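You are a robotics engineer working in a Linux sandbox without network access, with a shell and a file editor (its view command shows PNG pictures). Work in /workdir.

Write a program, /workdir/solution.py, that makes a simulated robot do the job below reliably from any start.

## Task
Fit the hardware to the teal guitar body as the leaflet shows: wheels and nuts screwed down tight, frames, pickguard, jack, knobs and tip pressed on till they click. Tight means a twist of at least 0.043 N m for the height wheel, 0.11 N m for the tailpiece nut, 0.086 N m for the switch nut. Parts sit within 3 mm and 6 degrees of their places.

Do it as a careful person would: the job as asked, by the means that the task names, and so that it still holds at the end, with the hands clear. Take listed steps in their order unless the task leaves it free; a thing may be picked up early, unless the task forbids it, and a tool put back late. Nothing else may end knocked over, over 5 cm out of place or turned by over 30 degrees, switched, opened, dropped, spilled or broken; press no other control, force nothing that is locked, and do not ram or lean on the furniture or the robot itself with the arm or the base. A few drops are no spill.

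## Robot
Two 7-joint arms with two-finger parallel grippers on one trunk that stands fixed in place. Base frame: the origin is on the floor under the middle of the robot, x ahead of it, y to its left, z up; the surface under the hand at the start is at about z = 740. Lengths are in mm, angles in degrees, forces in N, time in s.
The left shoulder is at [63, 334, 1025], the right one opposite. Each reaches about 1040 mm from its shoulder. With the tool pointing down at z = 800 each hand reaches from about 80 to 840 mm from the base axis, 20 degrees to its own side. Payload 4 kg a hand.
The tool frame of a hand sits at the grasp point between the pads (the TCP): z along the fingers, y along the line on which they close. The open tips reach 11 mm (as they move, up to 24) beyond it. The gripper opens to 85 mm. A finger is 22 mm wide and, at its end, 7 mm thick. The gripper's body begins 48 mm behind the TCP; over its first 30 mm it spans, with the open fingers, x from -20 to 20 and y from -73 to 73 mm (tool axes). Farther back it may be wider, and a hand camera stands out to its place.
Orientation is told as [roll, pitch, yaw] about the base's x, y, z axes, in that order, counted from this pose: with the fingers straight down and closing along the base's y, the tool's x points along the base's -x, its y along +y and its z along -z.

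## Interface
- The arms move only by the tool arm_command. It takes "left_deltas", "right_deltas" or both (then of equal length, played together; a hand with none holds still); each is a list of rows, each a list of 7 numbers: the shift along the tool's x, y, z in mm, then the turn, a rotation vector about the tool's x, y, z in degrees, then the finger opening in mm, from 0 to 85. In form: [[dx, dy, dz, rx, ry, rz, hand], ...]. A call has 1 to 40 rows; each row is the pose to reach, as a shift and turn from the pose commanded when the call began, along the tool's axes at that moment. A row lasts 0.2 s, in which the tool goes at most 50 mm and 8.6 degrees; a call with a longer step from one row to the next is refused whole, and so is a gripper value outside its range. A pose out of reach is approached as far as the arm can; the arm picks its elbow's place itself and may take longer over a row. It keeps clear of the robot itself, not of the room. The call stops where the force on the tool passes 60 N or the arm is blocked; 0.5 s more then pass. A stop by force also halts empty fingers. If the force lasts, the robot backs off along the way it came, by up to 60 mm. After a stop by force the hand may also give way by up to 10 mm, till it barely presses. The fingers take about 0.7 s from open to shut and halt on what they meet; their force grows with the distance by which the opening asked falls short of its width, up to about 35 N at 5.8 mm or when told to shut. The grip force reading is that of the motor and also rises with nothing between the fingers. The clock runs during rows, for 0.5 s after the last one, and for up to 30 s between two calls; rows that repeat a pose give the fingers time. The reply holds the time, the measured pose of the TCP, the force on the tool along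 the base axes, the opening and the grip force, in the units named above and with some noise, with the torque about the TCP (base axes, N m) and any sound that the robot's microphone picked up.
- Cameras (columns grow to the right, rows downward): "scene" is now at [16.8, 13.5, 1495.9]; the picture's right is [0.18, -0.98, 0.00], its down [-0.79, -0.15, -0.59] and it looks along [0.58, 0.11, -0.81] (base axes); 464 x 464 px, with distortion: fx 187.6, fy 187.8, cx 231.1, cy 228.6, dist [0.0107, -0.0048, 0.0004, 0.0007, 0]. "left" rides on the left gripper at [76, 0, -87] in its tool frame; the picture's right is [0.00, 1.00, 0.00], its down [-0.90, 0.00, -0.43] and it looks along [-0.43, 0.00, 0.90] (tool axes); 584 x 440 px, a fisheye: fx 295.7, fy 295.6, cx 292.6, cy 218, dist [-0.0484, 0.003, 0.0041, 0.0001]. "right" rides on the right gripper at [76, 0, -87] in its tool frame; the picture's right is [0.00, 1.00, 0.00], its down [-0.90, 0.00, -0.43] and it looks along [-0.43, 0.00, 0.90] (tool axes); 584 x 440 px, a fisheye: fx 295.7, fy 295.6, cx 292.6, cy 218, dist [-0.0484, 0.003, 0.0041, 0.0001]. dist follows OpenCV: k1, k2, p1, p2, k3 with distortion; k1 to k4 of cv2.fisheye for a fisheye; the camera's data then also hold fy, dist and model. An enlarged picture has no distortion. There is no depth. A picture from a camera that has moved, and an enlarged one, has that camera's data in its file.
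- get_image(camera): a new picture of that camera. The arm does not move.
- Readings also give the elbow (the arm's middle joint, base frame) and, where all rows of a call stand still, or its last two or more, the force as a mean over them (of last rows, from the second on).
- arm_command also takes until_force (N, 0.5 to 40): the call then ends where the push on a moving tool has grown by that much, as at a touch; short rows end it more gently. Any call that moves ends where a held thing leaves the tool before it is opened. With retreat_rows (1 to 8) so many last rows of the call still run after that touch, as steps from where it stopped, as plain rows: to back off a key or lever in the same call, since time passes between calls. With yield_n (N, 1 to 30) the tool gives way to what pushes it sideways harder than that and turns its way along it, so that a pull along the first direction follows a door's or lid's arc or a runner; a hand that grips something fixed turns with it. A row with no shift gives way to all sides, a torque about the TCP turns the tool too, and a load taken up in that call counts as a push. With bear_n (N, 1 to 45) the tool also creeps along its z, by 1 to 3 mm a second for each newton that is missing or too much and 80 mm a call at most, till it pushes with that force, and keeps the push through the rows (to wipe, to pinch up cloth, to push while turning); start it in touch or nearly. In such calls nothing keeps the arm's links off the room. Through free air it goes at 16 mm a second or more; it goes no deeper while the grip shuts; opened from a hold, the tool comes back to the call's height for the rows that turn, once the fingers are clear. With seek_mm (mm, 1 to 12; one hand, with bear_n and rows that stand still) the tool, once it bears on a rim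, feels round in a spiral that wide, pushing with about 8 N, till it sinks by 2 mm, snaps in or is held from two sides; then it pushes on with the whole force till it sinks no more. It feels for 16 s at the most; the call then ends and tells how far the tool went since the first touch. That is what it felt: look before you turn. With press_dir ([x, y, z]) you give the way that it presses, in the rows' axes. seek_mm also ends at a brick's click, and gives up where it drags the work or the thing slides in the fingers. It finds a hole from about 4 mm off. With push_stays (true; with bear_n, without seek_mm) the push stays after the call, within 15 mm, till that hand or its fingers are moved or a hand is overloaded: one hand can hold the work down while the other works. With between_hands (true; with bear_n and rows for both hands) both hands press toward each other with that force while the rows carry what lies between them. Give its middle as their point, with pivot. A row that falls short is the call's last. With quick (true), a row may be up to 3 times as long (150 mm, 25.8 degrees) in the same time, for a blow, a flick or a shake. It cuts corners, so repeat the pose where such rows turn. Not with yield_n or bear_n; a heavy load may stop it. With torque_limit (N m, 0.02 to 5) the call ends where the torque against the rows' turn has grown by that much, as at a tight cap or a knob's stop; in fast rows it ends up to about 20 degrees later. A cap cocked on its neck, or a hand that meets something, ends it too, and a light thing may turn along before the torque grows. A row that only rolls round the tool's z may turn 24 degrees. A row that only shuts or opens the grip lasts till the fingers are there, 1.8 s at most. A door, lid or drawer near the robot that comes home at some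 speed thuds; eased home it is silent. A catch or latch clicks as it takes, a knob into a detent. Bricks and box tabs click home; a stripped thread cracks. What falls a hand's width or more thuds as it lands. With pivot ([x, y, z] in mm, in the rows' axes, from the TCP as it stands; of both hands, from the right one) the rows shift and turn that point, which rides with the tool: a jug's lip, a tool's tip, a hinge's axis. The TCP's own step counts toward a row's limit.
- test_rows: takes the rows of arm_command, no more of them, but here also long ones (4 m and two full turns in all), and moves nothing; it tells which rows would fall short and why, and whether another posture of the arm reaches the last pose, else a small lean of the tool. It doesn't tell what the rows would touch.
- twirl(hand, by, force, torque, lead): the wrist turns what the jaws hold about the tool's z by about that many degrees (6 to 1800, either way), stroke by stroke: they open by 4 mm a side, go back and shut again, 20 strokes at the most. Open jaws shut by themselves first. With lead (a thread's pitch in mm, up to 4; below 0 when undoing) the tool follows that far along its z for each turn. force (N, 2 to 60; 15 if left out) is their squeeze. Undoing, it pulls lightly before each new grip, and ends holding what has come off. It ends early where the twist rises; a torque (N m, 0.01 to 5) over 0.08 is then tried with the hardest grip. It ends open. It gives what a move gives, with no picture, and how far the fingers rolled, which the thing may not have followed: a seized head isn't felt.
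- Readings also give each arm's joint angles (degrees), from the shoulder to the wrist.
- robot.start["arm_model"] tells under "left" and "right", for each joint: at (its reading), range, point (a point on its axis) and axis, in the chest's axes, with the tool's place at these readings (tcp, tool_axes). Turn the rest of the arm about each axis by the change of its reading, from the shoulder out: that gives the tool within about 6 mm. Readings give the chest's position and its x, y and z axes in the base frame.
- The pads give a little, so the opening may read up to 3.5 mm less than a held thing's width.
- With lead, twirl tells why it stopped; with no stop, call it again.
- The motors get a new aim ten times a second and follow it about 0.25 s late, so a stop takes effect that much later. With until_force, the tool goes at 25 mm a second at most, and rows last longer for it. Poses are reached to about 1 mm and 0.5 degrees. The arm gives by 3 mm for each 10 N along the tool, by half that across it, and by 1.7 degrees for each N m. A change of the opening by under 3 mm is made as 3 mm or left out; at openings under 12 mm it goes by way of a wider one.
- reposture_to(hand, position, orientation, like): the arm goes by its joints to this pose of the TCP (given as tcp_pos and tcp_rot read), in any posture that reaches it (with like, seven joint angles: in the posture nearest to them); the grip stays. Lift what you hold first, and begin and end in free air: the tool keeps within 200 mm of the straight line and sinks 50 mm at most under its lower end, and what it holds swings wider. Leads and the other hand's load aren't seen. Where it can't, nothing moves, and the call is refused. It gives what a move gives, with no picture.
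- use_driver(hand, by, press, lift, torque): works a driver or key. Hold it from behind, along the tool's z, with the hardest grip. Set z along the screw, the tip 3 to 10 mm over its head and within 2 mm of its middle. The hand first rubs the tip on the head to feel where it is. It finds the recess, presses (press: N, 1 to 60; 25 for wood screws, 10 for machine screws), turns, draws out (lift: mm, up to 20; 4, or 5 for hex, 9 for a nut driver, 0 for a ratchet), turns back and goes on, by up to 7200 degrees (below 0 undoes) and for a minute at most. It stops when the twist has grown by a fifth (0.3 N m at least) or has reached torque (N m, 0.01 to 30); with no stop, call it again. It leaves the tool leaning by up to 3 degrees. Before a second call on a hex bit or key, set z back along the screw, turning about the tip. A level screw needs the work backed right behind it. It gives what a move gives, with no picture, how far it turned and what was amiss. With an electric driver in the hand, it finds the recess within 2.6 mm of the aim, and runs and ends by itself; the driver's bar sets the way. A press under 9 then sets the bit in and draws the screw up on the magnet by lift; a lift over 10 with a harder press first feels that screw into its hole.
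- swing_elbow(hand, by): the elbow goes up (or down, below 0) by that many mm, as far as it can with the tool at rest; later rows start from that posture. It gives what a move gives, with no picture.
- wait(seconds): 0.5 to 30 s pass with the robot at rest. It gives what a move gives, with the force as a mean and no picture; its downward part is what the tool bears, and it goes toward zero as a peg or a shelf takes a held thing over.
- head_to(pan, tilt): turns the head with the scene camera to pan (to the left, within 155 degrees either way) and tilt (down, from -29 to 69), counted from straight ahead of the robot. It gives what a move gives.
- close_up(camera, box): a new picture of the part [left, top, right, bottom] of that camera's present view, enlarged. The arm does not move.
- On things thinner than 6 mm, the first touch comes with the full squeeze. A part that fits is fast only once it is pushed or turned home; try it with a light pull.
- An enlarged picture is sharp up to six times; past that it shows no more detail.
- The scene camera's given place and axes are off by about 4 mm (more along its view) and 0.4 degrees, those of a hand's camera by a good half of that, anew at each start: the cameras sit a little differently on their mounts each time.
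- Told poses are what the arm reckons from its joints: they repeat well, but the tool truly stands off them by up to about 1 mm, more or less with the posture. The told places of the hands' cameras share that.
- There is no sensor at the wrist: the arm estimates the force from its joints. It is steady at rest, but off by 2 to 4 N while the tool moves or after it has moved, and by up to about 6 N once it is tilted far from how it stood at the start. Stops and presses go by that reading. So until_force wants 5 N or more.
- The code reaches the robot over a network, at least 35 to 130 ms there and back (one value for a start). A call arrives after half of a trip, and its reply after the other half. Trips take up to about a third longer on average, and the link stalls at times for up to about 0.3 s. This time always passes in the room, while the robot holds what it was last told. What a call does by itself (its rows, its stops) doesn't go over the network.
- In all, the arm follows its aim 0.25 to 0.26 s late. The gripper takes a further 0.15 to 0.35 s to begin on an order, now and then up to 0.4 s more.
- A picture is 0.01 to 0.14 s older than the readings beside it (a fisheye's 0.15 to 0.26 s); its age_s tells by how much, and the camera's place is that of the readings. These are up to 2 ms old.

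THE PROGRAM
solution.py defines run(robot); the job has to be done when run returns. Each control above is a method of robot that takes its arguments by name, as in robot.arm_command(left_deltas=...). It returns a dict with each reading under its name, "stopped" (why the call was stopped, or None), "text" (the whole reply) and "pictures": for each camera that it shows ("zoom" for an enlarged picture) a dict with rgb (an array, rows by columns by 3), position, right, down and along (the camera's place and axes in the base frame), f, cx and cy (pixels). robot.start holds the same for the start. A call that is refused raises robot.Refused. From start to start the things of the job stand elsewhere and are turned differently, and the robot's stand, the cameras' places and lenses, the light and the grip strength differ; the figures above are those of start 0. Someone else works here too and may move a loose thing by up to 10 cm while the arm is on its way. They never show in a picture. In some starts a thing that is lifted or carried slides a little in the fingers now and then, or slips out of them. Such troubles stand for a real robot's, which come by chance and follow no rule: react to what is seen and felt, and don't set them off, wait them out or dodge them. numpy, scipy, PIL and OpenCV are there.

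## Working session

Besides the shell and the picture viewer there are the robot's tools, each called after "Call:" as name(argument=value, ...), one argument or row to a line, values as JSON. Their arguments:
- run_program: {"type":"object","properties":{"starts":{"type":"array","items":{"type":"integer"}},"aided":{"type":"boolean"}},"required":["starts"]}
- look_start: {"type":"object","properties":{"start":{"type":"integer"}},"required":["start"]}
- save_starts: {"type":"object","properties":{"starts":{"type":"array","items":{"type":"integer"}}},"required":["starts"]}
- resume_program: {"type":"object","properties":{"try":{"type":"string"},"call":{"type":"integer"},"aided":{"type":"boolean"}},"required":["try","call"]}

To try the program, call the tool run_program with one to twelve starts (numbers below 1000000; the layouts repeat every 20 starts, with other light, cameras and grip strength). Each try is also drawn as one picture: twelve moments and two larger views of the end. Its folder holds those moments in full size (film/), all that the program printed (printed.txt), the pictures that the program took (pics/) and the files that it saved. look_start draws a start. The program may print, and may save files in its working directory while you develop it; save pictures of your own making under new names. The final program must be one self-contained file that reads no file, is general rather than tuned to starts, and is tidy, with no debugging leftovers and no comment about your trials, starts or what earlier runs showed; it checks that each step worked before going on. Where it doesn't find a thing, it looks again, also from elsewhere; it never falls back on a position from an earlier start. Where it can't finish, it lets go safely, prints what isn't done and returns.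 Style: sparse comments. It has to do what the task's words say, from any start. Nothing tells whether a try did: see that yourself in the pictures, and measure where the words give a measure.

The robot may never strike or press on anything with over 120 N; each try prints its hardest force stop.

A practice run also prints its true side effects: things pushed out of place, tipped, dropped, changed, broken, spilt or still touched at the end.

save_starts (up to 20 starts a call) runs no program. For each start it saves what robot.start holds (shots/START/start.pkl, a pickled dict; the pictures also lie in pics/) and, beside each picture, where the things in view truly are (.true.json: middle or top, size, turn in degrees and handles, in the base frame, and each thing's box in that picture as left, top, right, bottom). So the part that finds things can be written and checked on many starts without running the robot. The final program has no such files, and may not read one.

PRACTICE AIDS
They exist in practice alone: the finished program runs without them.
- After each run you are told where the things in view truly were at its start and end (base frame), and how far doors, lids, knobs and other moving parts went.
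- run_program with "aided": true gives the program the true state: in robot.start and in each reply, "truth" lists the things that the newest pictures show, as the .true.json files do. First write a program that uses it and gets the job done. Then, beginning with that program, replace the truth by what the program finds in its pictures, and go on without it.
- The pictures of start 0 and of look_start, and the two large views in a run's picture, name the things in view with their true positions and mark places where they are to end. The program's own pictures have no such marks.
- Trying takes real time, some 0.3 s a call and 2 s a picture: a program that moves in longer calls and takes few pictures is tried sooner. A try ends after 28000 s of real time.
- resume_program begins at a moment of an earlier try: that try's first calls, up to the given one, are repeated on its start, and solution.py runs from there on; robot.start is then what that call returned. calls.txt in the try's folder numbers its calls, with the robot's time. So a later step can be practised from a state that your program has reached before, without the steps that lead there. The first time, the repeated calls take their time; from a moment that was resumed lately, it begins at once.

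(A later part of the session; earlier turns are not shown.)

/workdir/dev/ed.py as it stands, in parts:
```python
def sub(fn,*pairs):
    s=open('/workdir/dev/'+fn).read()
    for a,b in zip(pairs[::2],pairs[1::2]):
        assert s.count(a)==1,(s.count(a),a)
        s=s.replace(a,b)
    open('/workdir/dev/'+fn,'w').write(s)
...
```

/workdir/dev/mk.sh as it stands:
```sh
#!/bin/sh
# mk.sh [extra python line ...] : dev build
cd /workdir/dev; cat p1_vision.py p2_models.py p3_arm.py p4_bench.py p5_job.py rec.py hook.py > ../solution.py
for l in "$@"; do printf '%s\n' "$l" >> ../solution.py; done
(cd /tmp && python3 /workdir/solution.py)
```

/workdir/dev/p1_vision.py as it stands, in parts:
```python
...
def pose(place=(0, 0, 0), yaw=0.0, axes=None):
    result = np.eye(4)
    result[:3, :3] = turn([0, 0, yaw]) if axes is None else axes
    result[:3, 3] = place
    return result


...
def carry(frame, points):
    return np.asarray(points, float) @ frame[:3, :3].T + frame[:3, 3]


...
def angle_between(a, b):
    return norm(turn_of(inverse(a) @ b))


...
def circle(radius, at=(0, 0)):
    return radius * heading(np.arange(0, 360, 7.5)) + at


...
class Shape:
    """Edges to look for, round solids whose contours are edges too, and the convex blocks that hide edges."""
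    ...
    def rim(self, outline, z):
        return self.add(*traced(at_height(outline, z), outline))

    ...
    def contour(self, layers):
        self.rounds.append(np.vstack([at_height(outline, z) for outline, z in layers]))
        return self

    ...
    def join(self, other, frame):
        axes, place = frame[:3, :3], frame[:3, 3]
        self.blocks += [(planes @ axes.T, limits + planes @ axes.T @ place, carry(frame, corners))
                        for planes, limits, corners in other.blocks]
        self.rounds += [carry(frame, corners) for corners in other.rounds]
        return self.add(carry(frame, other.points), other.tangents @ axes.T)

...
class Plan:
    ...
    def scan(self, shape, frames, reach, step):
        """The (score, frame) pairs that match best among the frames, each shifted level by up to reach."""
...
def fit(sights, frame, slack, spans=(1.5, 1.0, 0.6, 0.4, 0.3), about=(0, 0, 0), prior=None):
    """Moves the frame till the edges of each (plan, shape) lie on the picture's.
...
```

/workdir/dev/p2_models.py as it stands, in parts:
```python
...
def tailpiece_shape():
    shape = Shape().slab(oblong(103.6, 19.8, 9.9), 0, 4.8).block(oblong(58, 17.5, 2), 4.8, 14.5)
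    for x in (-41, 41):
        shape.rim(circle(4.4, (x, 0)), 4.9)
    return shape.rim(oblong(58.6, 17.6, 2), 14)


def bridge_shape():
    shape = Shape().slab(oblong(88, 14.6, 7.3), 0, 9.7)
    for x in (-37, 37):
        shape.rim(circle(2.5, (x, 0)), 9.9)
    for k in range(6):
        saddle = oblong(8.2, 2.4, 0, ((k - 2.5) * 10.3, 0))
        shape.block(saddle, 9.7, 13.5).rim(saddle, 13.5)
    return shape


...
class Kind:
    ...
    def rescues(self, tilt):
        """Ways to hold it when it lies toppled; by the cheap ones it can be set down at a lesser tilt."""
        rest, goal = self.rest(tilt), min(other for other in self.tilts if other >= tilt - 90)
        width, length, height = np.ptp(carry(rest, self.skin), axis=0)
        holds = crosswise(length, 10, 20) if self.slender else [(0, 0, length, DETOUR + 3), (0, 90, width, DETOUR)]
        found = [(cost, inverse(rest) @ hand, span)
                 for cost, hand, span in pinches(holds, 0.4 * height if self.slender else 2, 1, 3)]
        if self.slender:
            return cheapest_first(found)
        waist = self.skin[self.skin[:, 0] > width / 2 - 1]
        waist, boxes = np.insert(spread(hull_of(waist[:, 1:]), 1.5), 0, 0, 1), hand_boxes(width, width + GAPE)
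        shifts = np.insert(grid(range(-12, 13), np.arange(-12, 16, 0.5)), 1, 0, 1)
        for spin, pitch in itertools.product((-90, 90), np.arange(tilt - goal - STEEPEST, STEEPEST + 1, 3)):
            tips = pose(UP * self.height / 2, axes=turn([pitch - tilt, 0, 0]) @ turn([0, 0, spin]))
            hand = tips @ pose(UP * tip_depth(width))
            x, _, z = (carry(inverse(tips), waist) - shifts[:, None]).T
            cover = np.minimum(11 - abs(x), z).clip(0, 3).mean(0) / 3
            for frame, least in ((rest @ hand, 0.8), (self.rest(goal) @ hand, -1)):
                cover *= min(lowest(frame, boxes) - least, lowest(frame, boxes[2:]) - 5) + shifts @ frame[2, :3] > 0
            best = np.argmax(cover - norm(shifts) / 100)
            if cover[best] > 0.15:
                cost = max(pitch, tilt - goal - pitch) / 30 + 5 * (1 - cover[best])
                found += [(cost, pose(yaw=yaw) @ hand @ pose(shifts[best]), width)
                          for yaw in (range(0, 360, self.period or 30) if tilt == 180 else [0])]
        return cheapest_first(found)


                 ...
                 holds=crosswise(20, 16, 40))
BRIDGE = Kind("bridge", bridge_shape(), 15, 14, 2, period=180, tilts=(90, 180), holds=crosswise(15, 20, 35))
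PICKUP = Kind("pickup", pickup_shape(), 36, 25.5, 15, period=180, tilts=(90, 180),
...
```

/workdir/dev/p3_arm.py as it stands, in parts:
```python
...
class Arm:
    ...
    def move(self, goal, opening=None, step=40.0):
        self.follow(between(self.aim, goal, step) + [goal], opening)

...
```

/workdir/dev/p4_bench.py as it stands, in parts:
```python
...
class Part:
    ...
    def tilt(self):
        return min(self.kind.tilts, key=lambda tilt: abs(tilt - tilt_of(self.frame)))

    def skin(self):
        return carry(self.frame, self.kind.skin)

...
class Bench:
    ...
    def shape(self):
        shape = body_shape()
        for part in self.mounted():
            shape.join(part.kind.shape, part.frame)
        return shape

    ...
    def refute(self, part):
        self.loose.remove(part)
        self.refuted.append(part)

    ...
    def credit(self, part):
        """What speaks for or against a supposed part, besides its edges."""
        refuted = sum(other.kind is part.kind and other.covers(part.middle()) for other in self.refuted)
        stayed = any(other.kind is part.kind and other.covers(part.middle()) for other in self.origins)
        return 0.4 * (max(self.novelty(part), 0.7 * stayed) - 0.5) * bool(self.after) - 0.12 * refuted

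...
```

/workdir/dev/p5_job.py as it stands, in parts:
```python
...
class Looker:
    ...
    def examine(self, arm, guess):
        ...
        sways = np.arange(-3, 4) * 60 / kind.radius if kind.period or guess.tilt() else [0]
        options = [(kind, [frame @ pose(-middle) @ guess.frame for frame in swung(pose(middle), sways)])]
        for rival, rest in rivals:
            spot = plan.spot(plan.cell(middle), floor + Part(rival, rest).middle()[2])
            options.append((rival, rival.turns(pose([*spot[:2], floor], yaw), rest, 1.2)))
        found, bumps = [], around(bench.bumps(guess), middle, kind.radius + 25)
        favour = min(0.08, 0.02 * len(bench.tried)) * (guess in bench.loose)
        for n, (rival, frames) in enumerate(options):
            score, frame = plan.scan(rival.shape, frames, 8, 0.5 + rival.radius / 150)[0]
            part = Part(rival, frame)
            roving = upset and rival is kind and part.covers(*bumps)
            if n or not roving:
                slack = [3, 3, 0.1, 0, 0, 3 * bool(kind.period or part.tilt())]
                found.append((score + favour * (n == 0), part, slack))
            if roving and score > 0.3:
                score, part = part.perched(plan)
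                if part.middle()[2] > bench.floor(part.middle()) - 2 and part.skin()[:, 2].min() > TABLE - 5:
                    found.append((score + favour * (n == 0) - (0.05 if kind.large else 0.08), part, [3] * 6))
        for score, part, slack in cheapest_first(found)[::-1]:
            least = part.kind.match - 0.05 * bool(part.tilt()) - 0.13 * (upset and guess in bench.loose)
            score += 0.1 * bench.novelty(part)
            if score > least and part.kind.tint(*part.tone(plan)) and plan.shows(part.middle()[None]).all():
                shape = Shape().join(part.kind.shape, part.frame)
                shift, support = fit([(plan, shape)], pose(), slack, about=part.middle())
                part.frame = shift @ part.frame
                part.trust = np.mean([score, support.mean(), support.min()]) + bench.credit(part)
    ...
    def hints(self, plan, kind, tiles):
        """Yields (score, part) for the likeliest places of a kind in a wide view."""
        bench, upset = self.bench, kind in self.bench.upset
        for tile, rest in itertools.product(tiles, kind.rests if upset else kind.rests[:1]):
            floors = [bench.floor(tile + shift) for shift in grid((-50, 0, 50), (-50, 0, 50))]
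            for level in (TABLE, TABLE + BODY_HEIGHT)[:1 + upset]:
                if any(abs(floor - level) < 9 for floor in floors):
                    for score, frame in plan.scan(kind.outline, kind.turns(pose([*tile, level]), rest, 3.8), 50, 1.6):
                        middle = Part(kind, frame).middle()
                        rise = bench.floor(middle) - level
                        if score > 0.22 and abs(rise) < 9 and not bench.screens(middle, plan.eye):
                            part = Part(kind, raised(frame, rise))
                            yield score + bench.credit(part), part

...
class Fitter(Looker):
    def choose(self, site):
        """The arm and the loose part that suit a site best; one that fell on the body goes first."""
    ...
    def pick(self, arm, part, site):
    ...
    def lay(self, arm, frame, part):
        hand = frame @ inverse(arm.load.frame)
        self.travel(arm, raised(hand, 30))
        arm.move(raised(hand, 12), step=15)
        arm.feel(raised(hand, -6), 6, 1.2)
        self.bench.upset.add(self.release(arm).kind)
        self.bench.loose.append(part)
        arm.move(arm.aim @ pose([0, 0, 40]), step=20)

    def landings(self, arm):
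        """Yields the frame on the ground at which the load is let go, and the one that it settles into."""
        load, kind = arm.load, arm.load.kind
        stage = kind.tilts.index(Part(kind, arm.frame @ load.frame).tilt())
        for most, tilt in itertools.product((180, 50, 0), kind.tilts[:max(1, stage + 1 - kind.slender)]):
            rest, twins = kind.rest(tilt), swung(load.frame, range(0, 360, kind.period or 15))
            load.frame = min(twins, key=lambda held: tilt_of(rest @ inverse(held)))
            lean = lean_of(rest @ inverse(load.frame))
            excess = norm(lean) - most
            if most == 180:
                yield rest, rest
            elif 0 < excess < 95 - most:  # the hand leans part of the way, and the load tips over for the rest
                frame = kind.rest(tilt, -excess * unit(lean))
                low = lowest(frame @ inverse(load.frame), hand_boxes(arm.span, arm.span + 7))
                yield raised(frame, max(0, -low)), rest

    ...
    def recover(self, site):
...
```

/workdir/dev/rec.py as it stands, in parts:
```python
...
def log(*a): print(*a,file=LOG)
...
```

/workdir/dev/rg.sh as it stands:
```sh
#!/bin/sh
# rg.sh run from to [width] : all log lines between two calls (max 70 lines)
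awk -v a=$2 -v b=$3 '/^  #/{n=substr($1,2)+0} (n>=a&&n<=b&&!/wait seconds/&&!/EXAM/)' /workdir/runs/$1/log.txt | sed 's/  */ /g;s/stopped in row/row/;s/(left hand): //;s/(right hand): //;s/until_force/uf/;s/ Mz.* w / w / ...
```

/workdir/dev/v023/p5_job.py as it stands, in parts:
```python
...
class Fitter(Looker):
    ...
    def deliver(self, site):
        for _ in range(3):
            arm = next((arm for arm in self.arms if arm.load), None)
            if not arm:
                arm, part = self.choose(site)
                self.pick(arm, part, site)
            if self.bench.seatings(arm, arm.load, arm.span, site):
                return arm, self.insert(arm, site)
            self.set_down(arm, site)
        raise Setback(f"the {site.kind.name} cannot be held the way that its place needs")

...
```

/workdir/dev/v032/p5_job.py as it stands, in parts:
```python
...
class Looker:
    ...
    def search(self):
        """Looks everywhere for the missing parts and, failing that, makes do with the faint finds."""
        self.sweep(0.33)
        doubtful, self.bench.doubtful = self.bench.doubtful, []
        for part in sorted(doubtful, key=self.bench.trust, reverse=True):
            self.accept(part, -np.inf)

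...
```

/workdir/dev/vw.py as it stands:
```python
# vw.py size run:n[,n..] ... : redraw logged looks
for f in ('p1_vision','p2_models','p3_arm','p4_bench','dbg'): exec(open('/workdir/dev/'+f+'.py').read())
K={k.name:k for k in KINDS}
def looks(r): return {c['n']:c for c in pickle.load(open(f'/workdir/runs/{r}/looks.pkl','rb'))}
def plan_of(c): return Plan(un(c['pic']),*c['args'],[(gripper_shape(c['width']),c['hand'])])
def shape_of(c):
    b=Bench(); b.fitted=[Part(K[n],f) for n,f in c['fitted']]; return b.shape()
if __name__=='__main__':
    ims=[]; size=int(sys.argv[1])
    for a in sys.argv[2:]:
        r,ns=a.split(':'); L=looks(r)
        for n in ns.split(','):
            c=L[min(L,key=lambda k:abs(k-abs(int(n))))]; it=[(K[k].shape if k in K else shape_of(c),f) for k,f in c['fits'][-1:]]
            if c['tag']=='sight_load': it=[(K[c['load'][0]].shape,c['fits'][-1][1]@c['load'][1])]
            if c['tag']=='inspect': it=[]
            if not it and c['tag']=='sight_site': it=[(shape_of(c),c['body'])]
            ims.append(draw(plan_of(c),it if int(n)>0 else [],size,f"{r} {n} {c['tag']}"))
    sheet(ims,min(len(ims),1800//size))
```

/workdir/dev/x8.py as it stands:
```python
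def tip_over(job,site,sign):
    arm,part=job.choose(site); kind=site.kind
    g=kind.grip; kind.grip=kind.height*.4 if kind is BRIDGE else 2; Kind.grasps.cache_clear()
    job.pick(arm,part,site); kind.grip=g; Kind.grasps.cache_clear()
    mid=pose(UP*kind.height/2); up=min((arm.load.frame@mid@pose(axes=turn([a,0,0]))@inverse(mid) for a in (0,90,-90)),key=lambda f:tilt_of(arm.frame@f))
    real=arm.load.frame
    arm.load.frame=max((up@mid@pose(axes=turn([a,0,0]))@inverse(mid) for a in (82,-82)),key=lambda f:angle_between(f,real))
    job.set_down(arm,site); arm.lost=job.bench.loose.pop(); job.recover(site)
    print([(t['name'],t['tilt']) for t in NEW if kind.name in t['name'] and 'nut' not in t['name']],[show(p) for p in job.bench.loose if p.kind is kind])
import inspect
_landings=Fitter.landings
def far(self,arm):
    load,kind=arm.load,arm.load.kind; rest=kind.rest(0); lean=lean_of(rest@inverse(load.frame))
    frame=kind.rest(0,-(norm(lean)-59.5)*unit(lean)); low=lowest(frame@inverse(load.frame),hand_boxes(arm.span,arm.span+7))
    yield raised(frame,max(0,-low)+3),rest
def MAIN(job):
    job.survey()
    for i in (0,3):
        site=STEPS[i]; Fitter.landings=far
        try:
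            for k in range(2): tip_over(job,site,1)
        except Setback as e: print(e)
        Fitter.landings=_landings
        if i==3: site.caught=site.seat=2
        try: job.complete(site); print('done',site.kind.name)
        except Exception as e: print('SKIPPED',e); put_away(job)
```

```bash
cd /workdir/dev; grep -B4 "did not close" ../runs/038_start148/log.txt | cut -c1-170; grep -A14 "> set_down" ../runs/038_start148/log.txt | head -16 | cut -c1-170; python3 - <<'EOF'
import glob,re,collections
W=collections.defaultdict(list)
for d in sorted(glob.glob('/workdir/runs/03[0-4]*')):
    L=open(d+'/log.txt').read().split('\n')
    for i,l in enumerate(L):
        if l.startswith('> pick'): k=re.search(r'pick \w+ ([a-z ]+)\[',l)[1]; lying='/' in l
        if ' 2r w0 >' in l and 'until_force=9' in L[i-1] and not lying: W[k].append(round(float(l.split(' w ')[1].split()[0])))
for k,v in W.items(): print(k,sorted(collections.Counter(v).items()))
EOF
```

```text
  EXAM tailpiece[506.  328.5 740. ] -> tailpiece[506.2 328.2 740. ]
  #103 119.0 l  3r w32 > 505.9 328.3 791.4 | 0.0 -0.1 90.5 F -0.1 0.3 2.8 Mz 0.15 w 31.9 0.1 q7 80.0 ez 1353
  #104 121.0 l  7r w32 until_force=9 > 506.7 328.1 765.7 | 0.0 -0.1 90.5 F 0.9 -0.3 3.1 Mz 0.17 w 31.9 0.0 q7 79.3 ez 1339
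  #105 122.5 l  2r w0 > 506.7 328.1 765.7 | 0.0 -0.1 90.5 F 0.9 -0.4 3.1 Mz 0.18 w 0.0 27.5 q7 79.3 ez 1339
!! pick Setback('the fingers did not close on the tailpiece')
> set_down left bridge@(0.0, 0.0) [323s]
> lay left [666.87 465.65 767.76] [22.27  2.93 14.81] bridge[667.6 463.1 740. ] [323s]
  #149 193.2 l  14r w0 > 662.2 481.9 815.4 | 59.3 0.4 -165.1 F 1.2 -1.7 1.5 Mz -0.13 w 14.9 34.8 q7 33.6 ez 1132
  #150 194.4 l  3r w0 > 662.7 481.0 796.5 | 59.6 0.3 -165.2 F -0.8 -3.1 0.2 Mz 0.26 w 14.9 34.6 q7 34.5 ez 1117
  #151 198.0 l  15r w0 until_force=6 > 663.3 481.5 780.0 | 59.6 0.3 -165.1 F -1.3 -1.6 2.8 Mz 0.25 w 14.9 34.8 q7 35.2 ez 1104
  #152 199.3 l  2r w22 > 663.3 481.5 780.0 | 59.6 0.3 -165.1 F -1.1 -1.4 3.1 Mz 0.15 w 22.0 0.2 q7 35.2 ez 1104
  FOOT [119.56 433.01 -25.3 ] [22.19  2.79 14.79]
  #153 200.5 l  3r w22 > 653.7 515.0 799.9 | 59.6 0.3 -165.1 F -0.5 -1.3 1.2 Mz 0.11 w 22.0 0.1 q7 33.5 ez 1104
  #154 201.8 l  2r w29 > 653.7 515.1 800.1 | 59.6 0.3 -165.1 F -0.3 -1.4 1.4 Mz 0.09 w 28.8 0.2 q7 33.5 ez 1104
  #155 203.2 l  4r w29 > 654.1 514.8 840.3 | 59.6 0.3 -165.1 F -1.6 -1.4 1.2 Mz 0.06 w 29.1 0.0 q7 31.3 ez 1131
> seek bridge[667.6 463.1 740. ] bridge@(0.0, 0.0) [342s]
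  #156 208.2 l  22r w29 > 260.1 680.1 1025.0 | 0.1 0.1 -30.1 F 0.2 -0.5 0.8 Mz 0.12 w 29.1 0.0 q7 -80.0 ez 1429
  #159 214.8 l  23r w85 > 505.8 45.0 962.3 | 3.9 6.8 -179.9 F 0.3 0.2 3.7 Mz 0.08 w 85.2 0.0 q7 -38.1 ez 1394
  #160 215.9 l wait seconds=0.5 > 505.9 45.2 962.5 | 4.0 6.8 -179.8 F 0.3 0.2 3.5 Mz 0.08 w 85.2 0.1 q7 -38.1 ez 1394
  LOOK 158 glance 
--
tailpiece [(0, 1), (16, 1), (20, 37), (22, 1)]
height wheel [(0, 2), (17, 10), (18, 69)]
bridge [(0, 1), (15, 39)]
tailpiece nut [(0, 4), (17, 1), (18, 73)]
pickup [(36, 76), (68, 5)]
pickguard [(0, 6), (17, 1), (19, 1), (28, 1), (50, 1), (52, 1), (55, 2), (56, 37)]
pickup frame [(0, 1), (10, 3), (41, 1), (46, 76)]
jack [(16, 42)]
control plate [(0, 3), (32, 41)]
knob [(18, 37), (19, 116)]
switch ring [(0, 23), (10, 1), (33, 13), (34, 20)]
switch nut [(19, 10), (20, 22)]
switch tip [(11, 31)]
```

```bash
cd /workdir/dev; python3 - <<'EOF'
s=open('x8.py').read()
s=s.replace("max(0,-low)+3)","max(0,-low)+np.random.uniform(15,50))")
s=s.replace("            for k in range(2): tip_over(job,site,1)\n","            for k in range(5):\n                if tip_over(job,site,1): break\n")
s=s.replace("import inspect\n","    return [t for t in NEW if kind.name in t['name'] and 'nut' not in t['name'] and t['tilt']>45]\n")
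s=s.replace("    job.pick(arm,part,site); kind.grip=g;","    for _ in range(3):\n        try: job.pick(arm,part,site); break\n        except Setback: job.recover(site); arm,part=job.choose(site)\n    kind.grip=g;")
open('x8.py','w').write(s)
EOF
./mk.sh "$(cat x8.py)"
```

```text
(no output)
```

Call:
run_program(
  starts=[141,148,149],
  aided=true,
)

```text
start 141: the program ran to its end; ended at 2287 s after 779 calls; force stops 0; side effects: none; picture: runs/039_start141/film.png
truly, at the start (base frame, mm): cream pickup middle [382.0, -163.0, 753.0], turned 17.0 degrees; black pickup middle [422.0, -289.0, 753.0], turned 85.0 degrees; guitar bridge middle [398.0, 530.0, 747.0], turned 119.0 degrees; tailpiece middle [569.0, 462.0, 748.0], turned -4.0 degrees; control plate middle [641.0, 501.0, 753.0], turned -105.0 degrees; switch ring middle [765.0, -245.0, 753.0], turned -127.0 degrees; pickup frame middle [858.0, -148.0, 744.0], turned -109.0 degrees; pickup frame middle [553.0, -182.0, 744.0], turned -117.0 degrees; height wheel middle [384.0, 383.0, 744.0], turned -93.0 degrees; tailpiece nut middle [450.0, 612.0, 747.0], turned 21.0 degrees; height wheel middle [526.0, 458.0, 744.0], turned 136.0 degrees; tailpiece nut middle [446.0, 417.0, 747.0], turned -5.0 degrees; gold dome knob middle [352.0, 143.0, 749.0], turned 48.0 degrees; gold dome knob middle [738.0, 539.0, 749.0], turned -1.0 degrees; gold dome knob middle [508.0, 373.0, 749.0], turned -39.0 degrees; gold dome knob middle [496.0, 530.0, 749.0], turned -70.0 degrees
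truly, at the end (base frame, mm): cream pickup middle [382.0, -163.0, 753.0], turned 17.0 degrees; black pickup middle [422.0, -289.0, 753.0], turned 85.0 degrees; guitar bridge middle [398.0, 527.0, 747.0], turned -46.0 degrees; tailpiece middle [618.0, 461.0, 750.0], turned -21.0 degrees; control plate middle [666.0, 495.0, 753.0], turned -101.0 degrees; pickup frame middle [858.0, -148.0, 744.0], turned -109.0 degrees; pickup frame middle [553.0, -182.0, 744.0], turned -117.0 degrees; height wheel middle [384.0, 383.0, 744.0], turned -93.0 degrees; tailpiece nut middle [450.0, 612.0, 747.0], turned 21.0 degrees; height wheel middle [526.0, 458.0, 744.0], turned 136.0 degrees; tailpiece nut middle [446.0, 417.0, 747.0], turned -5.0 degrees; gold dome knob middle [352.0, 143.0, 749.0], turned 48.0 degrees; gold dome knob middle [738.0, 539.0, 749.0], turned -1.0 degrees; gold dome knob middle [496.0, 530.0, 749.0], turned -70.0 degrees; switch nut middle [460.0, -182.0, 744.0], turned 152.0 degrees; switch tip middle [438.0, -242.0, 749.0], turned 169.0 degrees
[('tailpiece', 0)] ['tailpiece[580.3 521.1 740. ]']
[('tailpiece', 0)] ['tailpiece[601.3 494.6 740. ]']
[('tailpiece', 90)] ['tailpiece[626.5 458.2 749.9]/90/-110']
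SKIPPED no hand can get at the tailpiece
[('guitar bridge', 146)] ['bridge[402.  524.7 753.5]/180/44']
SKIPPED no hand can get at the bridge

start 148: the program ran to its end; ended at 1228 s after 566 calls; force stops 0; side effects: none; picture: runs/039_start148/film.png
truly, at the start (base frame, mm): cream pickup middle [465.0, -269.0, 753.0], turned -175.0 degrees; black pickup middle [399.0, -387.0, 753.0], turned -114.0 degrees; guitar bridge middle [686.0, 513.0, 747.0], turned -126.0 degrees; tailpiece middle [506.0, 328.0, 748.0], turned 0.0 degrees; control plate middle [778.0, 293.0, 753.0], turned -94.0 degrees; switch ring middle [742.0, -410.0, 753.0], turned -65.0 degrees; pickup frame middle [553.0, -289.0, 744.0], turned -92.0 degrees; pickup frame middle [516.0, -387.0, 744.0], turned -87.0 degrees; height wheel middle [580.0, 360.0, 744.0], turned -113.0 degrees; tailpiece nut middle [498.0, 500.0, 747.0], turned -36.0 degrees; height wheel middle [409.0, 576.0, 744.0], turned -171.0 degrees; tailpiece nut middle [429.0, 400.0, 747.0], turned -179.0 degrees; gold dome knob middle [480.0, 428.0, 749.0], turned -90.0 degrees; gold dome knob middle [445.0, 315.0, 749.0], turned 175.0 degrees; gold dome knob middle [597.0, 405.0, 749.0], turned -109.0 degrees; gold dome knob middle [374.0, 283.0, 749.0], turned -149.0 degrees
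truly, at the end (base frame, mm): cream pickup middle [465.0, -269.0, 753.0], turned -175.0 degrees; black pickup middle [399.0, -387.0, 753.0], turned -114.0 degrees; guitar bridge middle [646.0, 444.0, 747.0], turned 105.0 degrees; tailpiece middle [549.0, 83.0, 798.0], turned 90.0 degrees; control plate middle [778.0, 293.0, 753.0], turned -94.0 degrees; switch ring middle [742.0, -410.0, 753.0], turned -65.0 degrees; pickup frame middle [553.0, -289.0, 744.0], turned -92.0 degrees; pickup frame middle [516.0, -387.0, 744.0], turned -87.0 degrees; height wheel middle [580.0, 360.0, 744.0], turned -113.0 degrees; tailpiece nut middle [498.0, 500.0, 747.0], turned -36.0 degrees; height wheel middle [409.0, 576.0, 744.0], turned -171.0 degrees; tailpiece nut middle [429.0, 400.0, 747.0], turned -179.0 degrees; gold dome knob middle [480.0, 428.0, 749.0], turned -90.0 degrees; gold dome knob middle [445.0, 315.0, 749.0], turned 175.0 degrees; gold dome knob middle [597.0, 405.0, 749.0], turned -109.0 degrees; gold dome knob middle [374.0, 283.0, 749.0], turned -149.0 degrees
[('tailpiece', 90)] ['tailpiece[500.3 328.6 749.9]/90/-62']
done tailpiece
[('guitar bridge', 0)] ['bridge[669.2 465.4 740. ]']
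[('guitar bridge', 180)] ['bridge[636.  438.7 753.5]/180/11']
SKIPPED the fingers met something beside the bridge

start 149: the program ran to its end; ended at 1477 s after 658 calls; force stops 0; side effects: none; picture: runs/039_start149/film.png
truly, at the start (base frame, mm): cream pickup middle [415.0, -266.0, 753.0], turned -179.0 degrees; black pickup middle [344.0, -254.0, 753.0], turned -176.0 degrees; guitar bridge middle [480.0, 604.0, 747.0], turned -7.0 degrees; tailpiece middle [357.0, 528.0, 748.0], turned -85.0 degrees; control plate middle [621.0, 502.0, 753.0], turned -60.0 degrees; switch ring middle [712.0, -207.0, 753.0], turned -109.0 degrees; pickup frame middle [490.0, -162.0, 744.0], turned -87.0 degrees; pickup frame middle [521.0, -246.0, 744.0], turned -60.0 degrees; height wheel middle [535.0, 591.0, 744.0], turned 116.0 degrees; tailpiece nut middle [486.0, 531.0, 747.0], turned -169.0 degrees; height wheel middle [363.0, 476.0, 744.0], turned -100.0 degrees; tailpiece nut middle [354.0, 438.0, 747.0], turned 107.0 degrees; gold dome knob middle [710.0, 544.0, 749.0], turned -86.0 degrees; gold dome knob middle [528.0, 407.0, 749.0], turned 31.0 degrees; gold dome knob middle [445.0, 454.0, 749.0], turned -117.0 degrees; gold dome knob middle [401.0, 428.0, 749.0], turned -146.0 degrees
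truly, at the end (base frame, mm): cream pickup middle [415.0, -266.0, 753.0], turned -179.0 degrees; black pickup middle [344.0, -254.0, 753.0], turned -176.0 degrees; guitar bridge middle [444.0, 550.0, 747.0], turned 136.0 degrees; tailpiece middle [499.0, 182.0, 798.0], turned -90.0 degrees; control plate middle [621.0, 502.0, 753.0], turned -60.0 degrees; switch ring middle [712.0, -207.0, 753.0], turned -109.0 degrees; pickup frame middle [490.0, -162.0, 744.0], turned -87.0 degrees; pickup frame middle [521.0, -246.0, 744.0], turned -60.0 degrees; height wheel middle [535.0, 591.0, 744.0], turned 116.0 degrees; tailpiece nut middle [486.0, 531.0, 747.0], turned -169.0 degrees; height wheel middle [363.0, 476.0, 744.0], turned -100.0 degrees; tailpiece nut middle [354.0, 438.0, 747.0], turned 107.0 degrees; gold dome knob middle [710.0, 544.0, 749.0], turned -86.0 degrees; gold dome knob middle [528.0, 407.0, 749.0], turned 31.0 degrees; gold dome knob middle [445.0, 454.0, 749.0], turned -117.0 degrees; gold dome knob middle [401.0, 428.0, 749.0], turned -146.0 degrees
[('tailpiece', 0)] ['tailpiece[390.1 538.9 740. ]']
[('tailpiece', 90)] ['tailpiece[405.7 558.3 749.9]/90/-131']
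done tailpiece
[('guitar bridge', 90)] ['bridge[407.5 606.1 747.3]/90/63']
SKIPPED the bridge was not where it had been seen
```

```bash
cd /workdir/dev; for s in 141 148 149; do echo == $s; awk '/^> complete/{p=1} /^SKIPPED|TRUTH/{p=0} /^  #/{n=$1} p&&/^(!!|> (pick|lay|complete))/{print n,$0}' ../runs/039_start$s/log.txt | sed -E 's/  */ /g; s/\[[0-9]+s\]//; s/ [a-z ]*@\([^)]*\) *$//; s/Setback//; s/ where it had been seen//' | cut -c1-90 | head -24; done
```

```text
== 141
#163 >
#247 > pick left tailpiece[675. 475. 749.9]/90/85
#259 !! pick ('the tailpiece was not')
#259 > pick left tailpiece[672.6 483.2 749.9]/90/85
#268 !! pick ('the fingers met something beside the tailpiece')
#270 > pick left tailpiece[673.4 488.1 749.9]/90/85
#274 !! pick ('the tailpiece was not')
#425 !! complete ('no hand can get at the tailpiece')
#430 > pick left bridge[398.9 530.9 740. ]
#439 > lay left [417.66 510.6 782.64] [-21.31 -8.87 44.41] bridge[415.8 512.5 740. ] 
#452 >
#529 > pick left bridge[402.6 525.1 753.5]/180/44
#535 !! pick ('the bridge was not')
#650 > pick left bridge[659.5 524.1 760.7]/90/-98
#659 !! pick ('the bridge was not')
#668 > pick left bridge[664.2 469.1 747.3]/90/85
#678 !! pick ('the fingers did not close on the bridge')
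#772 !! complete ('no hand can get at the bridge')
== 148
#115 >
#164 > pick left tailpiece[497.3 325.1 749.9]/90/117
#176 !! pick ('the fingers met something beside the tailpiece')
#214 > pick left tailpiece[500.9 328.3 749.9]/90/-63
#225 > lay left [502.09 335.48 750.83] [ 39.07 -10.47 -28.76] tailpiece[499.5 331. 740. ] 
#230 > pick left tailpiece[499.5 331. 740. ]
#235 !! pick ('the tailpiece was not')
#235 > pick left tailpiece[505.7 340.4 740. ]
#323 >
#323 > pick left bridge[636. 438.7 753.5]/180/11
#334 > lay left [642.13 433.84 761.18] [ 20.49 156.19 72.99] bridge[641.7 432.3 747.3]/90/
#339 > pick left bridge[641.7 432.3 747.3]/90/165
#343 !! pick ('the bridge was not')
#353 > pick left bridge[650.3 464.3 747.3]/90/-15
#364 > lay left [642.36 467.37 750.96] [39.67 5.22 14.39] bridge[643.5 463. 740. ] 
#369 > pick left bridge[643.5 463. 740. ]
#373 !! pick ('the bridge was not')
#424 > pick left bridge[642.8 462.8 747.3]/90/15
#438 > lay left [642.37 455.4 750.61] [39.98 5.12 14.38] bridge[643.5 451. 740. ] 
#443 > pick left bridge[643.5 451. 740. ]
#447 !! pick ('the bridge was not')
#496 > pick left bridge[642.7 450.5 747.3]/90/15
#509 > lay left [642.34 455.37 750.77] [39.75 5.37 14.38] bridge[643.5 451. 740. ] 
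#514 > pick left bridge[643.5 451. 740. ]
== 149
#138 >
#189 > pick left tailpiece[405.7 558.3 749.9]/90/-131
#203 > lay left [415.82 538.98 751.4 ] [ 24.1 -41.4 -114.3] tailpiece[411.4 541.5 740. ] 
#208 > pick left tailpiece[411.4 541.5 740. ]
#212 !! pick ('the tailpiece was not')
#264 > pick left tailpiece[421.6 536.4 740. ]
#309 >
#309 > pick left bridge[407.5 606.1 747.3]/90/63
#320 > lay left [432.19 568.71 751.08] [37.79 15.66 43.13] bridge[435.4 565.5 740. ] 
#325 > pick left bridge[435.4 565.5 740. ]
#329 !! pick ('the bridge was not')
#338 > pick left bridge[435.9 564.3 747.3]/90/46
#349 > lay left [432.19 556.71 751.08] [37.79 15.66 43.13] bridge[435.4 553.5 740. ] 
#354 > pick left bridge[435.4 553.5 740. ]
#358 !! pick ('the bridge was not')
#367 > pick left bridge[435.9 553.3 747.3]/90/45
#378 > lay left [432.19 556.71 751.23] [37.79 15.65 43.13] bridge[435.4 553.5 740. ] 
#383 > pick left bridge[435.4 553.5 740. ]
#387 !! pick ('the bridge was not')
#387 > pick left bridge[436.1 553.3 747.3]/90/45
#397 > lay left [432.18 556.72 751.16] [37.89 15.69 43.12] bridge[435.4 553.5 740. ] 
#402 > pick left bridge[435.4 553.5 740. ]
#406 !! pick ('the bridge was not')
#457 > pick left bridge[435.1 552.9 747.3]/90/45
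```

```bash
cd /workdir/dev; ./rg.sh 039_start149 341 359 150 | grep -v wait; python3 vw.py 300 039_start149:315,329,342,358,371,406 039_start148:343,373,447,235 039_start141:259,535
```

```text
 #341 690.1 l 9r w26 > 440.9 559.0 844.3 | -0.1 0.0 -134.1 F -0.1 0.2 1.1 w 25.9 0.1 
 LOOK 343 glance 
 LOOK 345 examine brige:0.76 brige:0.76 fit 0.00 tone [-0.61 0.39 0.79] trust 0.55 nov 0.94 slant 90
 #346 694.1 l 3r w26 > 440.4 559.5 795.9 | -0.1 0.0 -134.1 F -1.4 -1.0 0.8 w 25.9 0.1 
 #347 696.0 l 7r w26 uf=9 > 440.7 559.7 769.7 | -0.1 0.0 -134.1 F 0.3 0.0 -0.8 w 25.9 0.0 
 #348 697.5 l 2r w0 > 440.7 559.7 769.9 | -0.1 0.0 -134.1 F 0.3 0.2 -0.9 w 14.0 42.6 
 #349 698.6 l 3r w0 > 440.9 558.8 781.8 | -0.1 0.0 -134.1 F 1.0 -1.2 -4.1 w 14.0 42.4 
> set_down left bridge@(0.0, 0.0) [1094s]
> lay left [432.19 556.71 751.08] [37.79 15.66 43.13] bridge[435.4 553.5 740. ] [1095s]
 #350 701.9 l 10r w0 > 423.8 565.7 800.5 | 50.1 0.1 -135.0 F 1.7 1.1 -2.5 w 14.0 42.8 
 #351 703.0 l 3r w0 > 423.5 565.7 782.9 | 50.1 0.1 -135.0 F -1.1 0.8 0.2 w 14.0 42.8 
 #352 706.7 l 15r w0 uf=6 > 423.5 566.4 766.0 | 50.1 0.0 -135.0 F -1.5 2.0 2.2 w 14.0 42.7 
 #353 707.9 l 2r w20 > 423.5 566.4 765.9 | 50.2 0.0 -135.0 F -1.7 -0.1 2.8 w 20.0 0.0 
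 FOOT [-65.83 423.81 -41.11] [37.6 15.61 43.17]
 #354 709.3 l 4r w20 > 401.4 588.3 790.9 | 50.1 0.1 -135.0 F -0.3 -0.2 -1.6 w 20.0 0.1 
> pick left bridge[435.4 553.5 740. ] bridge@(0.0, 0.0) [1102s]
 #355 712.0 l 10r w27 > 435.3 553.3 840.7 | -0.1 0.1 -134.9 F 3.0 -0.2 -0.7 w 27.3 0.1 
 LOOK 357 glance 
 LOOK 359 examine brige:0.76 brige:0.56 fit 0.00 tone [-0.46 0.37 0.73] trust 0.51 nov 0.58 slant 90
!! pick Setback('the bridge was not where it had been seen')
> seek bridge[435.4 553.5 740. ] bridge@(0.0, 0.0) [1107s]
```

View /workdir/pics/t.png

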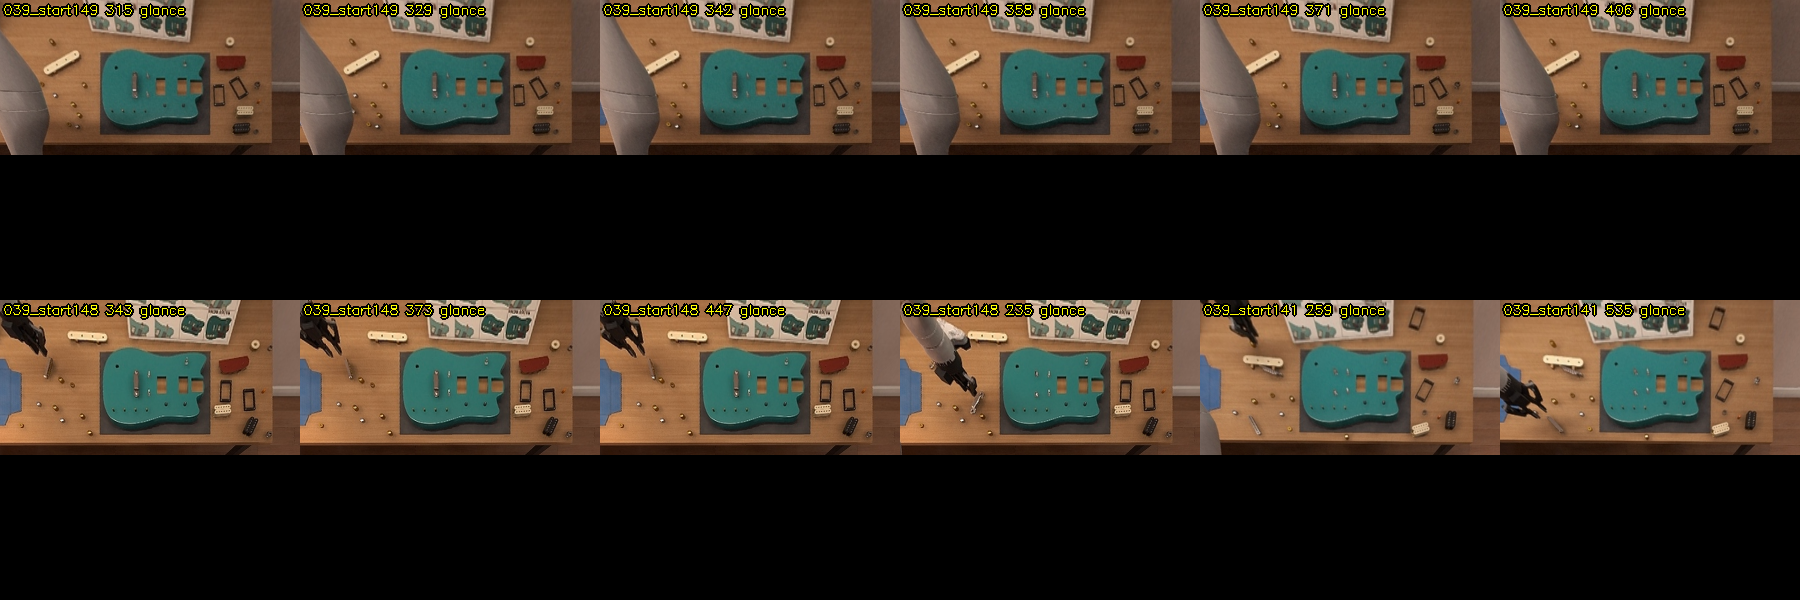

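```bash
cd /workdir/dev; python3 - <<'EOF'
from ed import *
sub('vw.py',"c=L[min(L,key=lambda k:abs(k-abs(int(n))))]","c=L[min(L,key=lambda k:abs(k-.2-abs(int(n)))+99*(L[k]['tag']=='glance'))]")
sub('p2_models.py','0.4 * height if','0.6 * height if')
sub('p5_job.py','product((180, 50, 0)','product((180, 55, 0)','0 < excess < 95 - most','0 < excess < 100 - most',
'''        self.bench.loose.append(part)
        arm.move(arm.aim @''','''        self.bench.loose.append(part)
        if angle_between(frame, part.frame) > 10:  # it leans on a finger, which has to leave without lifting it
            arm.move(pose([*20 * arm.aim[:2, 2], 0]) @ arm.aim, step=5)
        arm.move(arm.aim @''')
sub('x8.py','for i in (0,3):','for i in (3,):')
EOF
./mk.sh "$(cat x8.py)"; python3 vw.py 300 039_start141:260,275,536 039_start149:213,359 039_start148:344
```

```text
(no output)
```

View /workdir/pics/t.png

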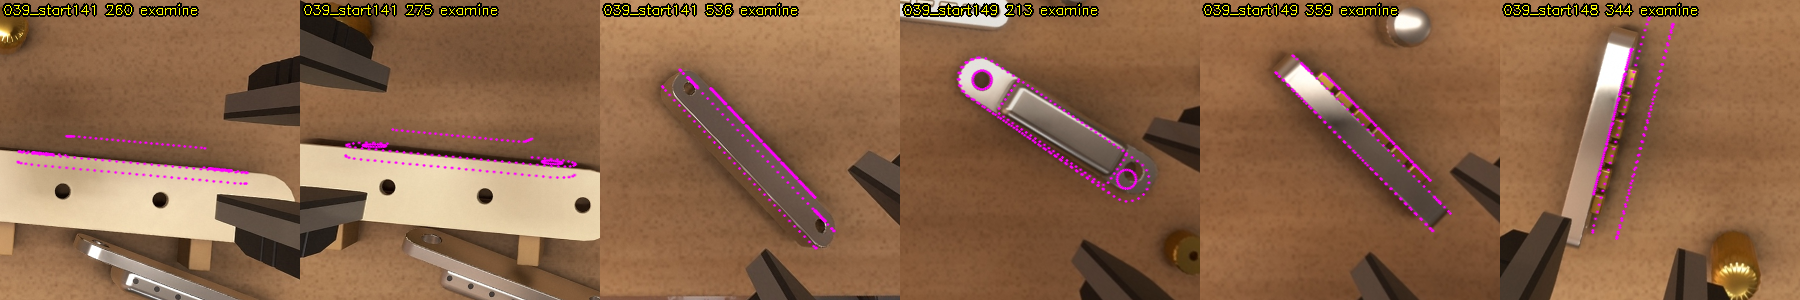

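```bash
cd /workdir/dev; for s in 141 148 149; do grep -h "examine.*slant" ../runs/039_start$s/log.txt | grep -E "(taice|brige)" | awk '{split($4,a,":"); printf "%s:%s/%s/t%s/n%s ", $2,a[2],$NF,$(NF-4),$(NF-2)}' | cut -c1-1300; echo; done
```

```text
79:0.77/0/t0.56/n0.00 80:0.84/0/t0.77/n0.00 98:0.74/0/t0.53/n0.00 117:0.72/0/t0.64/n0.87 122:0.75/0/t0.76/n0.91 141:0.80/0/t0.74/n0.90 146:0.85/0/t0.76/n0.89 165:0.83/90/t0.54/n0.86 171:0.59/167/t0.07/n0.00 173:0.57/154/t0.07/n0.00 180:0.69/78/t0.12/n0.00 181:0.62/180/t0.12/n0.00 187:0.68/180/t0.14/n0.00 189:0.70/176/t0.10/n0.00 191:0.71/180/t0.05/n0.00 197:0.63/163/t0.06/n0.00 204:0.81/90/t0.57/n1.00 209:0.58/159/t0.07/n0.00 212:0.57/160/t0.05/n0.00 216:0.61/160/t0.10/n0.00 217:0.71/90/t0.07/n0.00 220:0.57/157/t0.08/n0.00 225:0.64/90/t0.09/n0.00 226:0.71/157/t0.06/n0.00 227:0.63/90/t0.17/n0.00 228:0.69/90/t0.09/n0.00 232:0.61/180/t0.04/n0.00 233:0.64/170/t0.09/n0.02 236:0.61/149/t0.06/n0.00 243:0.59/167/t0.08/n0.00 249:0.66/180/t0.40/n0.83 250:0.80/90/t0.39/n1.00 251:0.70/90/t0.45/n0.81 252:0.83/90/t0.39/n0.87 255:0.64/151/t0.08/n0.00 260:0.56/90/t0.53/n0.83 266:0.55/90/t0.39/n0.83 275:0.73/90/t0.34/n0.83 286:0.75/174/t0.37/n0.83 287:0.66/180/t0.45/n0.90 288:0.81/90/t0.36/n0.91 289:0.67/180/t0.36/n0.72 298:0.59/159/t0.07/n0.00 299:0.57/158/t0.06/n0.00 305:0.62/163/t0.11/n0.00 308:0.62/180/t0.08/n0.00 314:0.79/90/t0.14/n0.00 317:0.68/180/t0.12/n0.00 326:0.54/165/t0.06/n0.00 330:0.82/88/t0.71/n0.90 338:0.56/167/t0.06/n0.00 344:0.68/77/t0.12/n0.00 346:0.62/180/t0.15/n0.00 352:0.77/

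77:0.73/0/t0.55/n0.00 92:0.87/0/t0.66/n0.00 97:0.72/0/t0.54/n0.00 117:0.70/90/t0.50/n0.79 118:0.84/90/t0.44/n0.79 121:0.74/90/t0.46/n0.61 122:0.56/171/t0.08/n0.00 127:0.59/159/t0.09/n0.00 128:0.59/155/t0.09/n0.00 133:0.65/159/t0.08/n0.00 134:0.77/90/t0.11/n0.16 141:0.67/180/t0.14/n0.00 142:0.67/175/t0.12/n0.13 143:0.61/86/t0.11/n0.04 144:0.73/71/t0.10/n0.00 150:0.64/153/t0.08/n0.00 152:0.59/165/t0.12/n0.09 157:0.81/90/t0.47/n0.79 158:0.70/90/t0.52/n0.58 159:0.81/180/t0.42/n0.89 162:0.60/152/t0.09/n0.00 166:0.59/162/t0.15/n0.22 167:0.64/162/t0.12/n0.00 169:0.64/165/t0.08/n0.00 174:0.66/90/t0.44/n0.58 187:0.48/90/t0.09/n0.08 192:0.60/180/t0.09/n0.00 199:0.56/90/t0.17/n0.26 200:0.68/96/t0.12/n0.00 202:0.64/90/t0.04/n0.00 203:0.62/171/t0.12/n0.00 208:0.76/90/t0.38/n0.48 209:0.53/180/t0.12/n0.10 210:0.64/164/t0.12/n0.11 216:0.81/90/t0.53/n0.80 221:0.77/90/t0.58/n0.82 236:0.68/0/t0.61/n0.53 241:0.75/0/t0.48/n0.53 262:0.84/0/t0.71/n0.19 281:0.88/0/t0.96/n0.83 286:0.83/0/t0.81/n0.83 301:0.83/0/t0.88/n0.81 306:0.83/0/t0.77/n0.81 325:0.82/180/t0.84/n0.88 330:0.79/180/t0.67/n0.88 344:0.62/90/t0.26/n0.32 355:0.86/90/t0.55/n0.84 360:0.78/90/t0.46/n0.83 374:0.77/90/t0.51/n0.84 384:0.88/90/t0.39/n0.82 386:0.78/69/t0.25/n0.19 387:0.87/180/t0.24/n0.73 388:0.75/90/t0.38/n0.82 393:0.70/90/t0.42/n0.

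79:0.78/0/t0.55/n0.00 80:0.82/0/t0.60/n0.00 97:0.73/0/t0.42/n0.00 116:0.71/0/t0.69/n0.78 121:0.71/0/t0.61/n0.75 140:0.61/90/t0.49/n0.75 145:0.63/180/t0.39/n0.72 151:0.51/180/t0.16/n0.17 153:0.54/180/t0.06/n0.09 154:0.60/180/t0.03/n0.00 158:0.62/171/t0.10/n0.00 159:0.61/80/t0.04/n0.00 162:0.56/156/t0.05/n0.00 167:0.68/90/t0.09/n0.00 169:0.72/110/t0.14/n0.00 170:0.59/180/t0.06/n0.00 176:0.49/90/t0.14/n0.18 177:0.52/90/t0.13/n0.13 178:0.60/180/t0.09/n0.18 179:0.61/180/t0.06/n0.07 183:0.81/90/t0.47/n0.72 185:0.56/90/t0.35/n0.63 186:0.81/90/t0.42/n0.89 193:0.52/180/t0.04/n0.00 194:0.49/180/t0.05/n0.08 199:0.72/90/t0.55/n0.79 213:0.51/0/t0.11/n0.00 223:0.79/0/t0.49/n0.78 243:0.60/145/t0.03/n0.00 244:0.62/180/t0.03/n0.00 245:0.72/109/t0.17/n0.01 250:0.66/171/t0.13/n0.00 253:0.67/70/t0.04/n0.00 254:0.59/167/t0.07/n0.00 266:0.79/0/t0.55/n0.77 271:0.68/0/t0.43/n0.77 292:0.86/0/t0.71/n0.08 311:0.80/90/t0.78/n0.59 316:0.78/90/t0.52/n0.56 330:0.77/90/t0.42/n0.40 340:0.86/90/t0.53/n0.93 345:0.76/90/t0.55/n0.94 359:0.76/90/t0.51/n0.58 369:0.86/90/t0.65/n0.92 374:0.76/90/t0.54/n0.92 388:0.77/90/t0.52/n0.93 393:0.76/90/t0.44/n0.93 407:0.76/90/t0.40/n0.92 421:0.86/90/t0.41/n0.93 427:0.78/88/t0.22/n0.08 429:0.66/137/t0.26/n0.07 435:0.73/90/t0.21/n0.13 454:0.86/90/t0.34/n0.92 464:0.77/90/t0.32/n0.92
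```

```bash
cd /workdir/dev; python3 - <<'EOF'
from ed import *
sub('p2_models.py','''        shape.rim(circle(4.4, (x, 0)), 4.9)
''','''        shape.rim(circle(4.4, (x, 0)), 4.9).contour((circle(9.9, (1.022 * x, 0)), z) for z in (0, 4.8))
''','''        shape.rim(circle(2.5, (x, 0)), 9.9)
''','''        shape.rim(circle(2.5, (x, 0)), 9.9).contour((circle(7.3, (0.992 * x, 0)), z) for z in (0, 9.7))
''','15, 14, 2, period=180, tilts=(90, 180)','15, 14, 2, period=180, tilts=(90, 146, 180)')
sub('p4_bench.py','''    def skin(self):
        return carry(self.frame''','''    def handicap(self):
        """A toppled slender part shows little but straight edges, which many things have."""
        return 0.1 * bool(self.kind.slender and self.tilt())

    def skin(self):
        return carry(self.frame''','self.refuted.append(part)','self.refuted += [part] * bool(part.trust < 1)')
sub('p5_job.py','yield score + bench.credit(part), part','yield score + bench.credit(part) - part.handicap(), part',
'found.append((score + favour * (n == 0), part, slack))','found.append((score + favour * (n == 0) - part.handicap(), part, slack))',
'''                    found.append((score + favour * (n == 0) - (0.05 if kind.large else 0.08), part, [3] * 6))''',
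'''                    score -= part.handicap() + (0.05 if kind.large else 0.08)
                    found.append((score + favour * (n == 0), part, [3] * 6))''',
'plan.scan(rival.shape, frames, 8, 0.5','plan.scan(rival.shape, frames, 8 + 4 * upset, 0.5')
EOF
cat > /tmp/b.py <<'EOF'
import sys,glob; sys.argv=['x']; __name__='x'
exec(open('/workdir/dev/vw.py').read())
O={}
for f in ('p1_vision','p2_models'): exec(open('/workdir/dev/v037/'+f+'.py').read(),O)
R={}
for d in sorted(glob.glob('/workdir/runs/032*'))+sorted(glob.glob('/workdir/runs/039*')):
    for n,c in looks(d.split('/')[-1]).items():
        if c['tag']=='examine' and c['fits'] and c['fits'][-1][0] in ('tailpiece','bridge'):
            nm,f=c['fits'][-1]; t=Part(K[nm],f).tilt()
            if t and float(c['notes'][-1].split('nov ')[1][:4])<.5: continue
            if len(R.get((nm,t),[]))>24: continue
            pl=plan_of(c); row=[]
            for sh in (O[nm.upper()].shape,K[nm].shape):
                s,g=pl.scan(sh,[f],3,.8)[0]; su=fit([(pl,Shape().join(sh,g))],pose(),[3,3,.1,0,0,3],about=g[:3,3])[1]; row+=[s,su.mean(),su.min()]
            R.setdefault((nm,t),[]).append(row)
np.set_printoptions(precision=2,suppress=True)
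for k,v in R.items(): print(k,len(v),np.mean(v,0),np.min(v,0))
EOF
python3 /tmp/b.py; ./mk.sh "$(cat x8.py)"
```

```text
('tailpiece', 0) 25 [0.71 0.49 0.35 0.69 0.5  0.36] [0.58 0.4  0.11 0.57 0.41 0.2 ]
('bridge', 0) 25 [0.84 0.65 0.52 0.82 0.61 0.45] [0.74 0.5  0.27 0.71 0.44 0.22]
('tailpiece', 90) 25 [0.6  0.39 0.14 0.58 0.39 0.16] [0.4  0.19 0.   0.38 0.2  0.01]
('tailpiece', 180) 11 [0.56 0.2  0.03 0.48 0.18 0.02] [0.52 0.13 0.   0.4  0.11 0.  ]
('bridge', 180) 21 [0.59 0.32 0.09 0.52 0.3  0.09] [0.36 0.14 0.   0.28 0.14 0.  ]
('bridge', 90) 25 [0.58 0.35 0.08 0.54 0.3  0.09] [0.47 0.21 0.   0.44 0.21 0.  ]
('bridge', 146) 5 [0.61 0.36 0.04 0.55 0.33 0.03] [0.57 0.26 0.   0.5  0.2  0.  ]
```

```bash
cd /workdir/dev; python3 - <<'EOF'
from ed import *
sub('p2_models.py','.contour((circle(9.9, (1.022 * x, 0)), z) for z in (0, 4.8))','','.contour((circle(7.3, (0.992 * x, 0)), z) for z in (0, 9.7))','')
EOF
./mk.sh "$(cat x8.py)" "ATTEMPTS=5"
```

```text
(no output)
```

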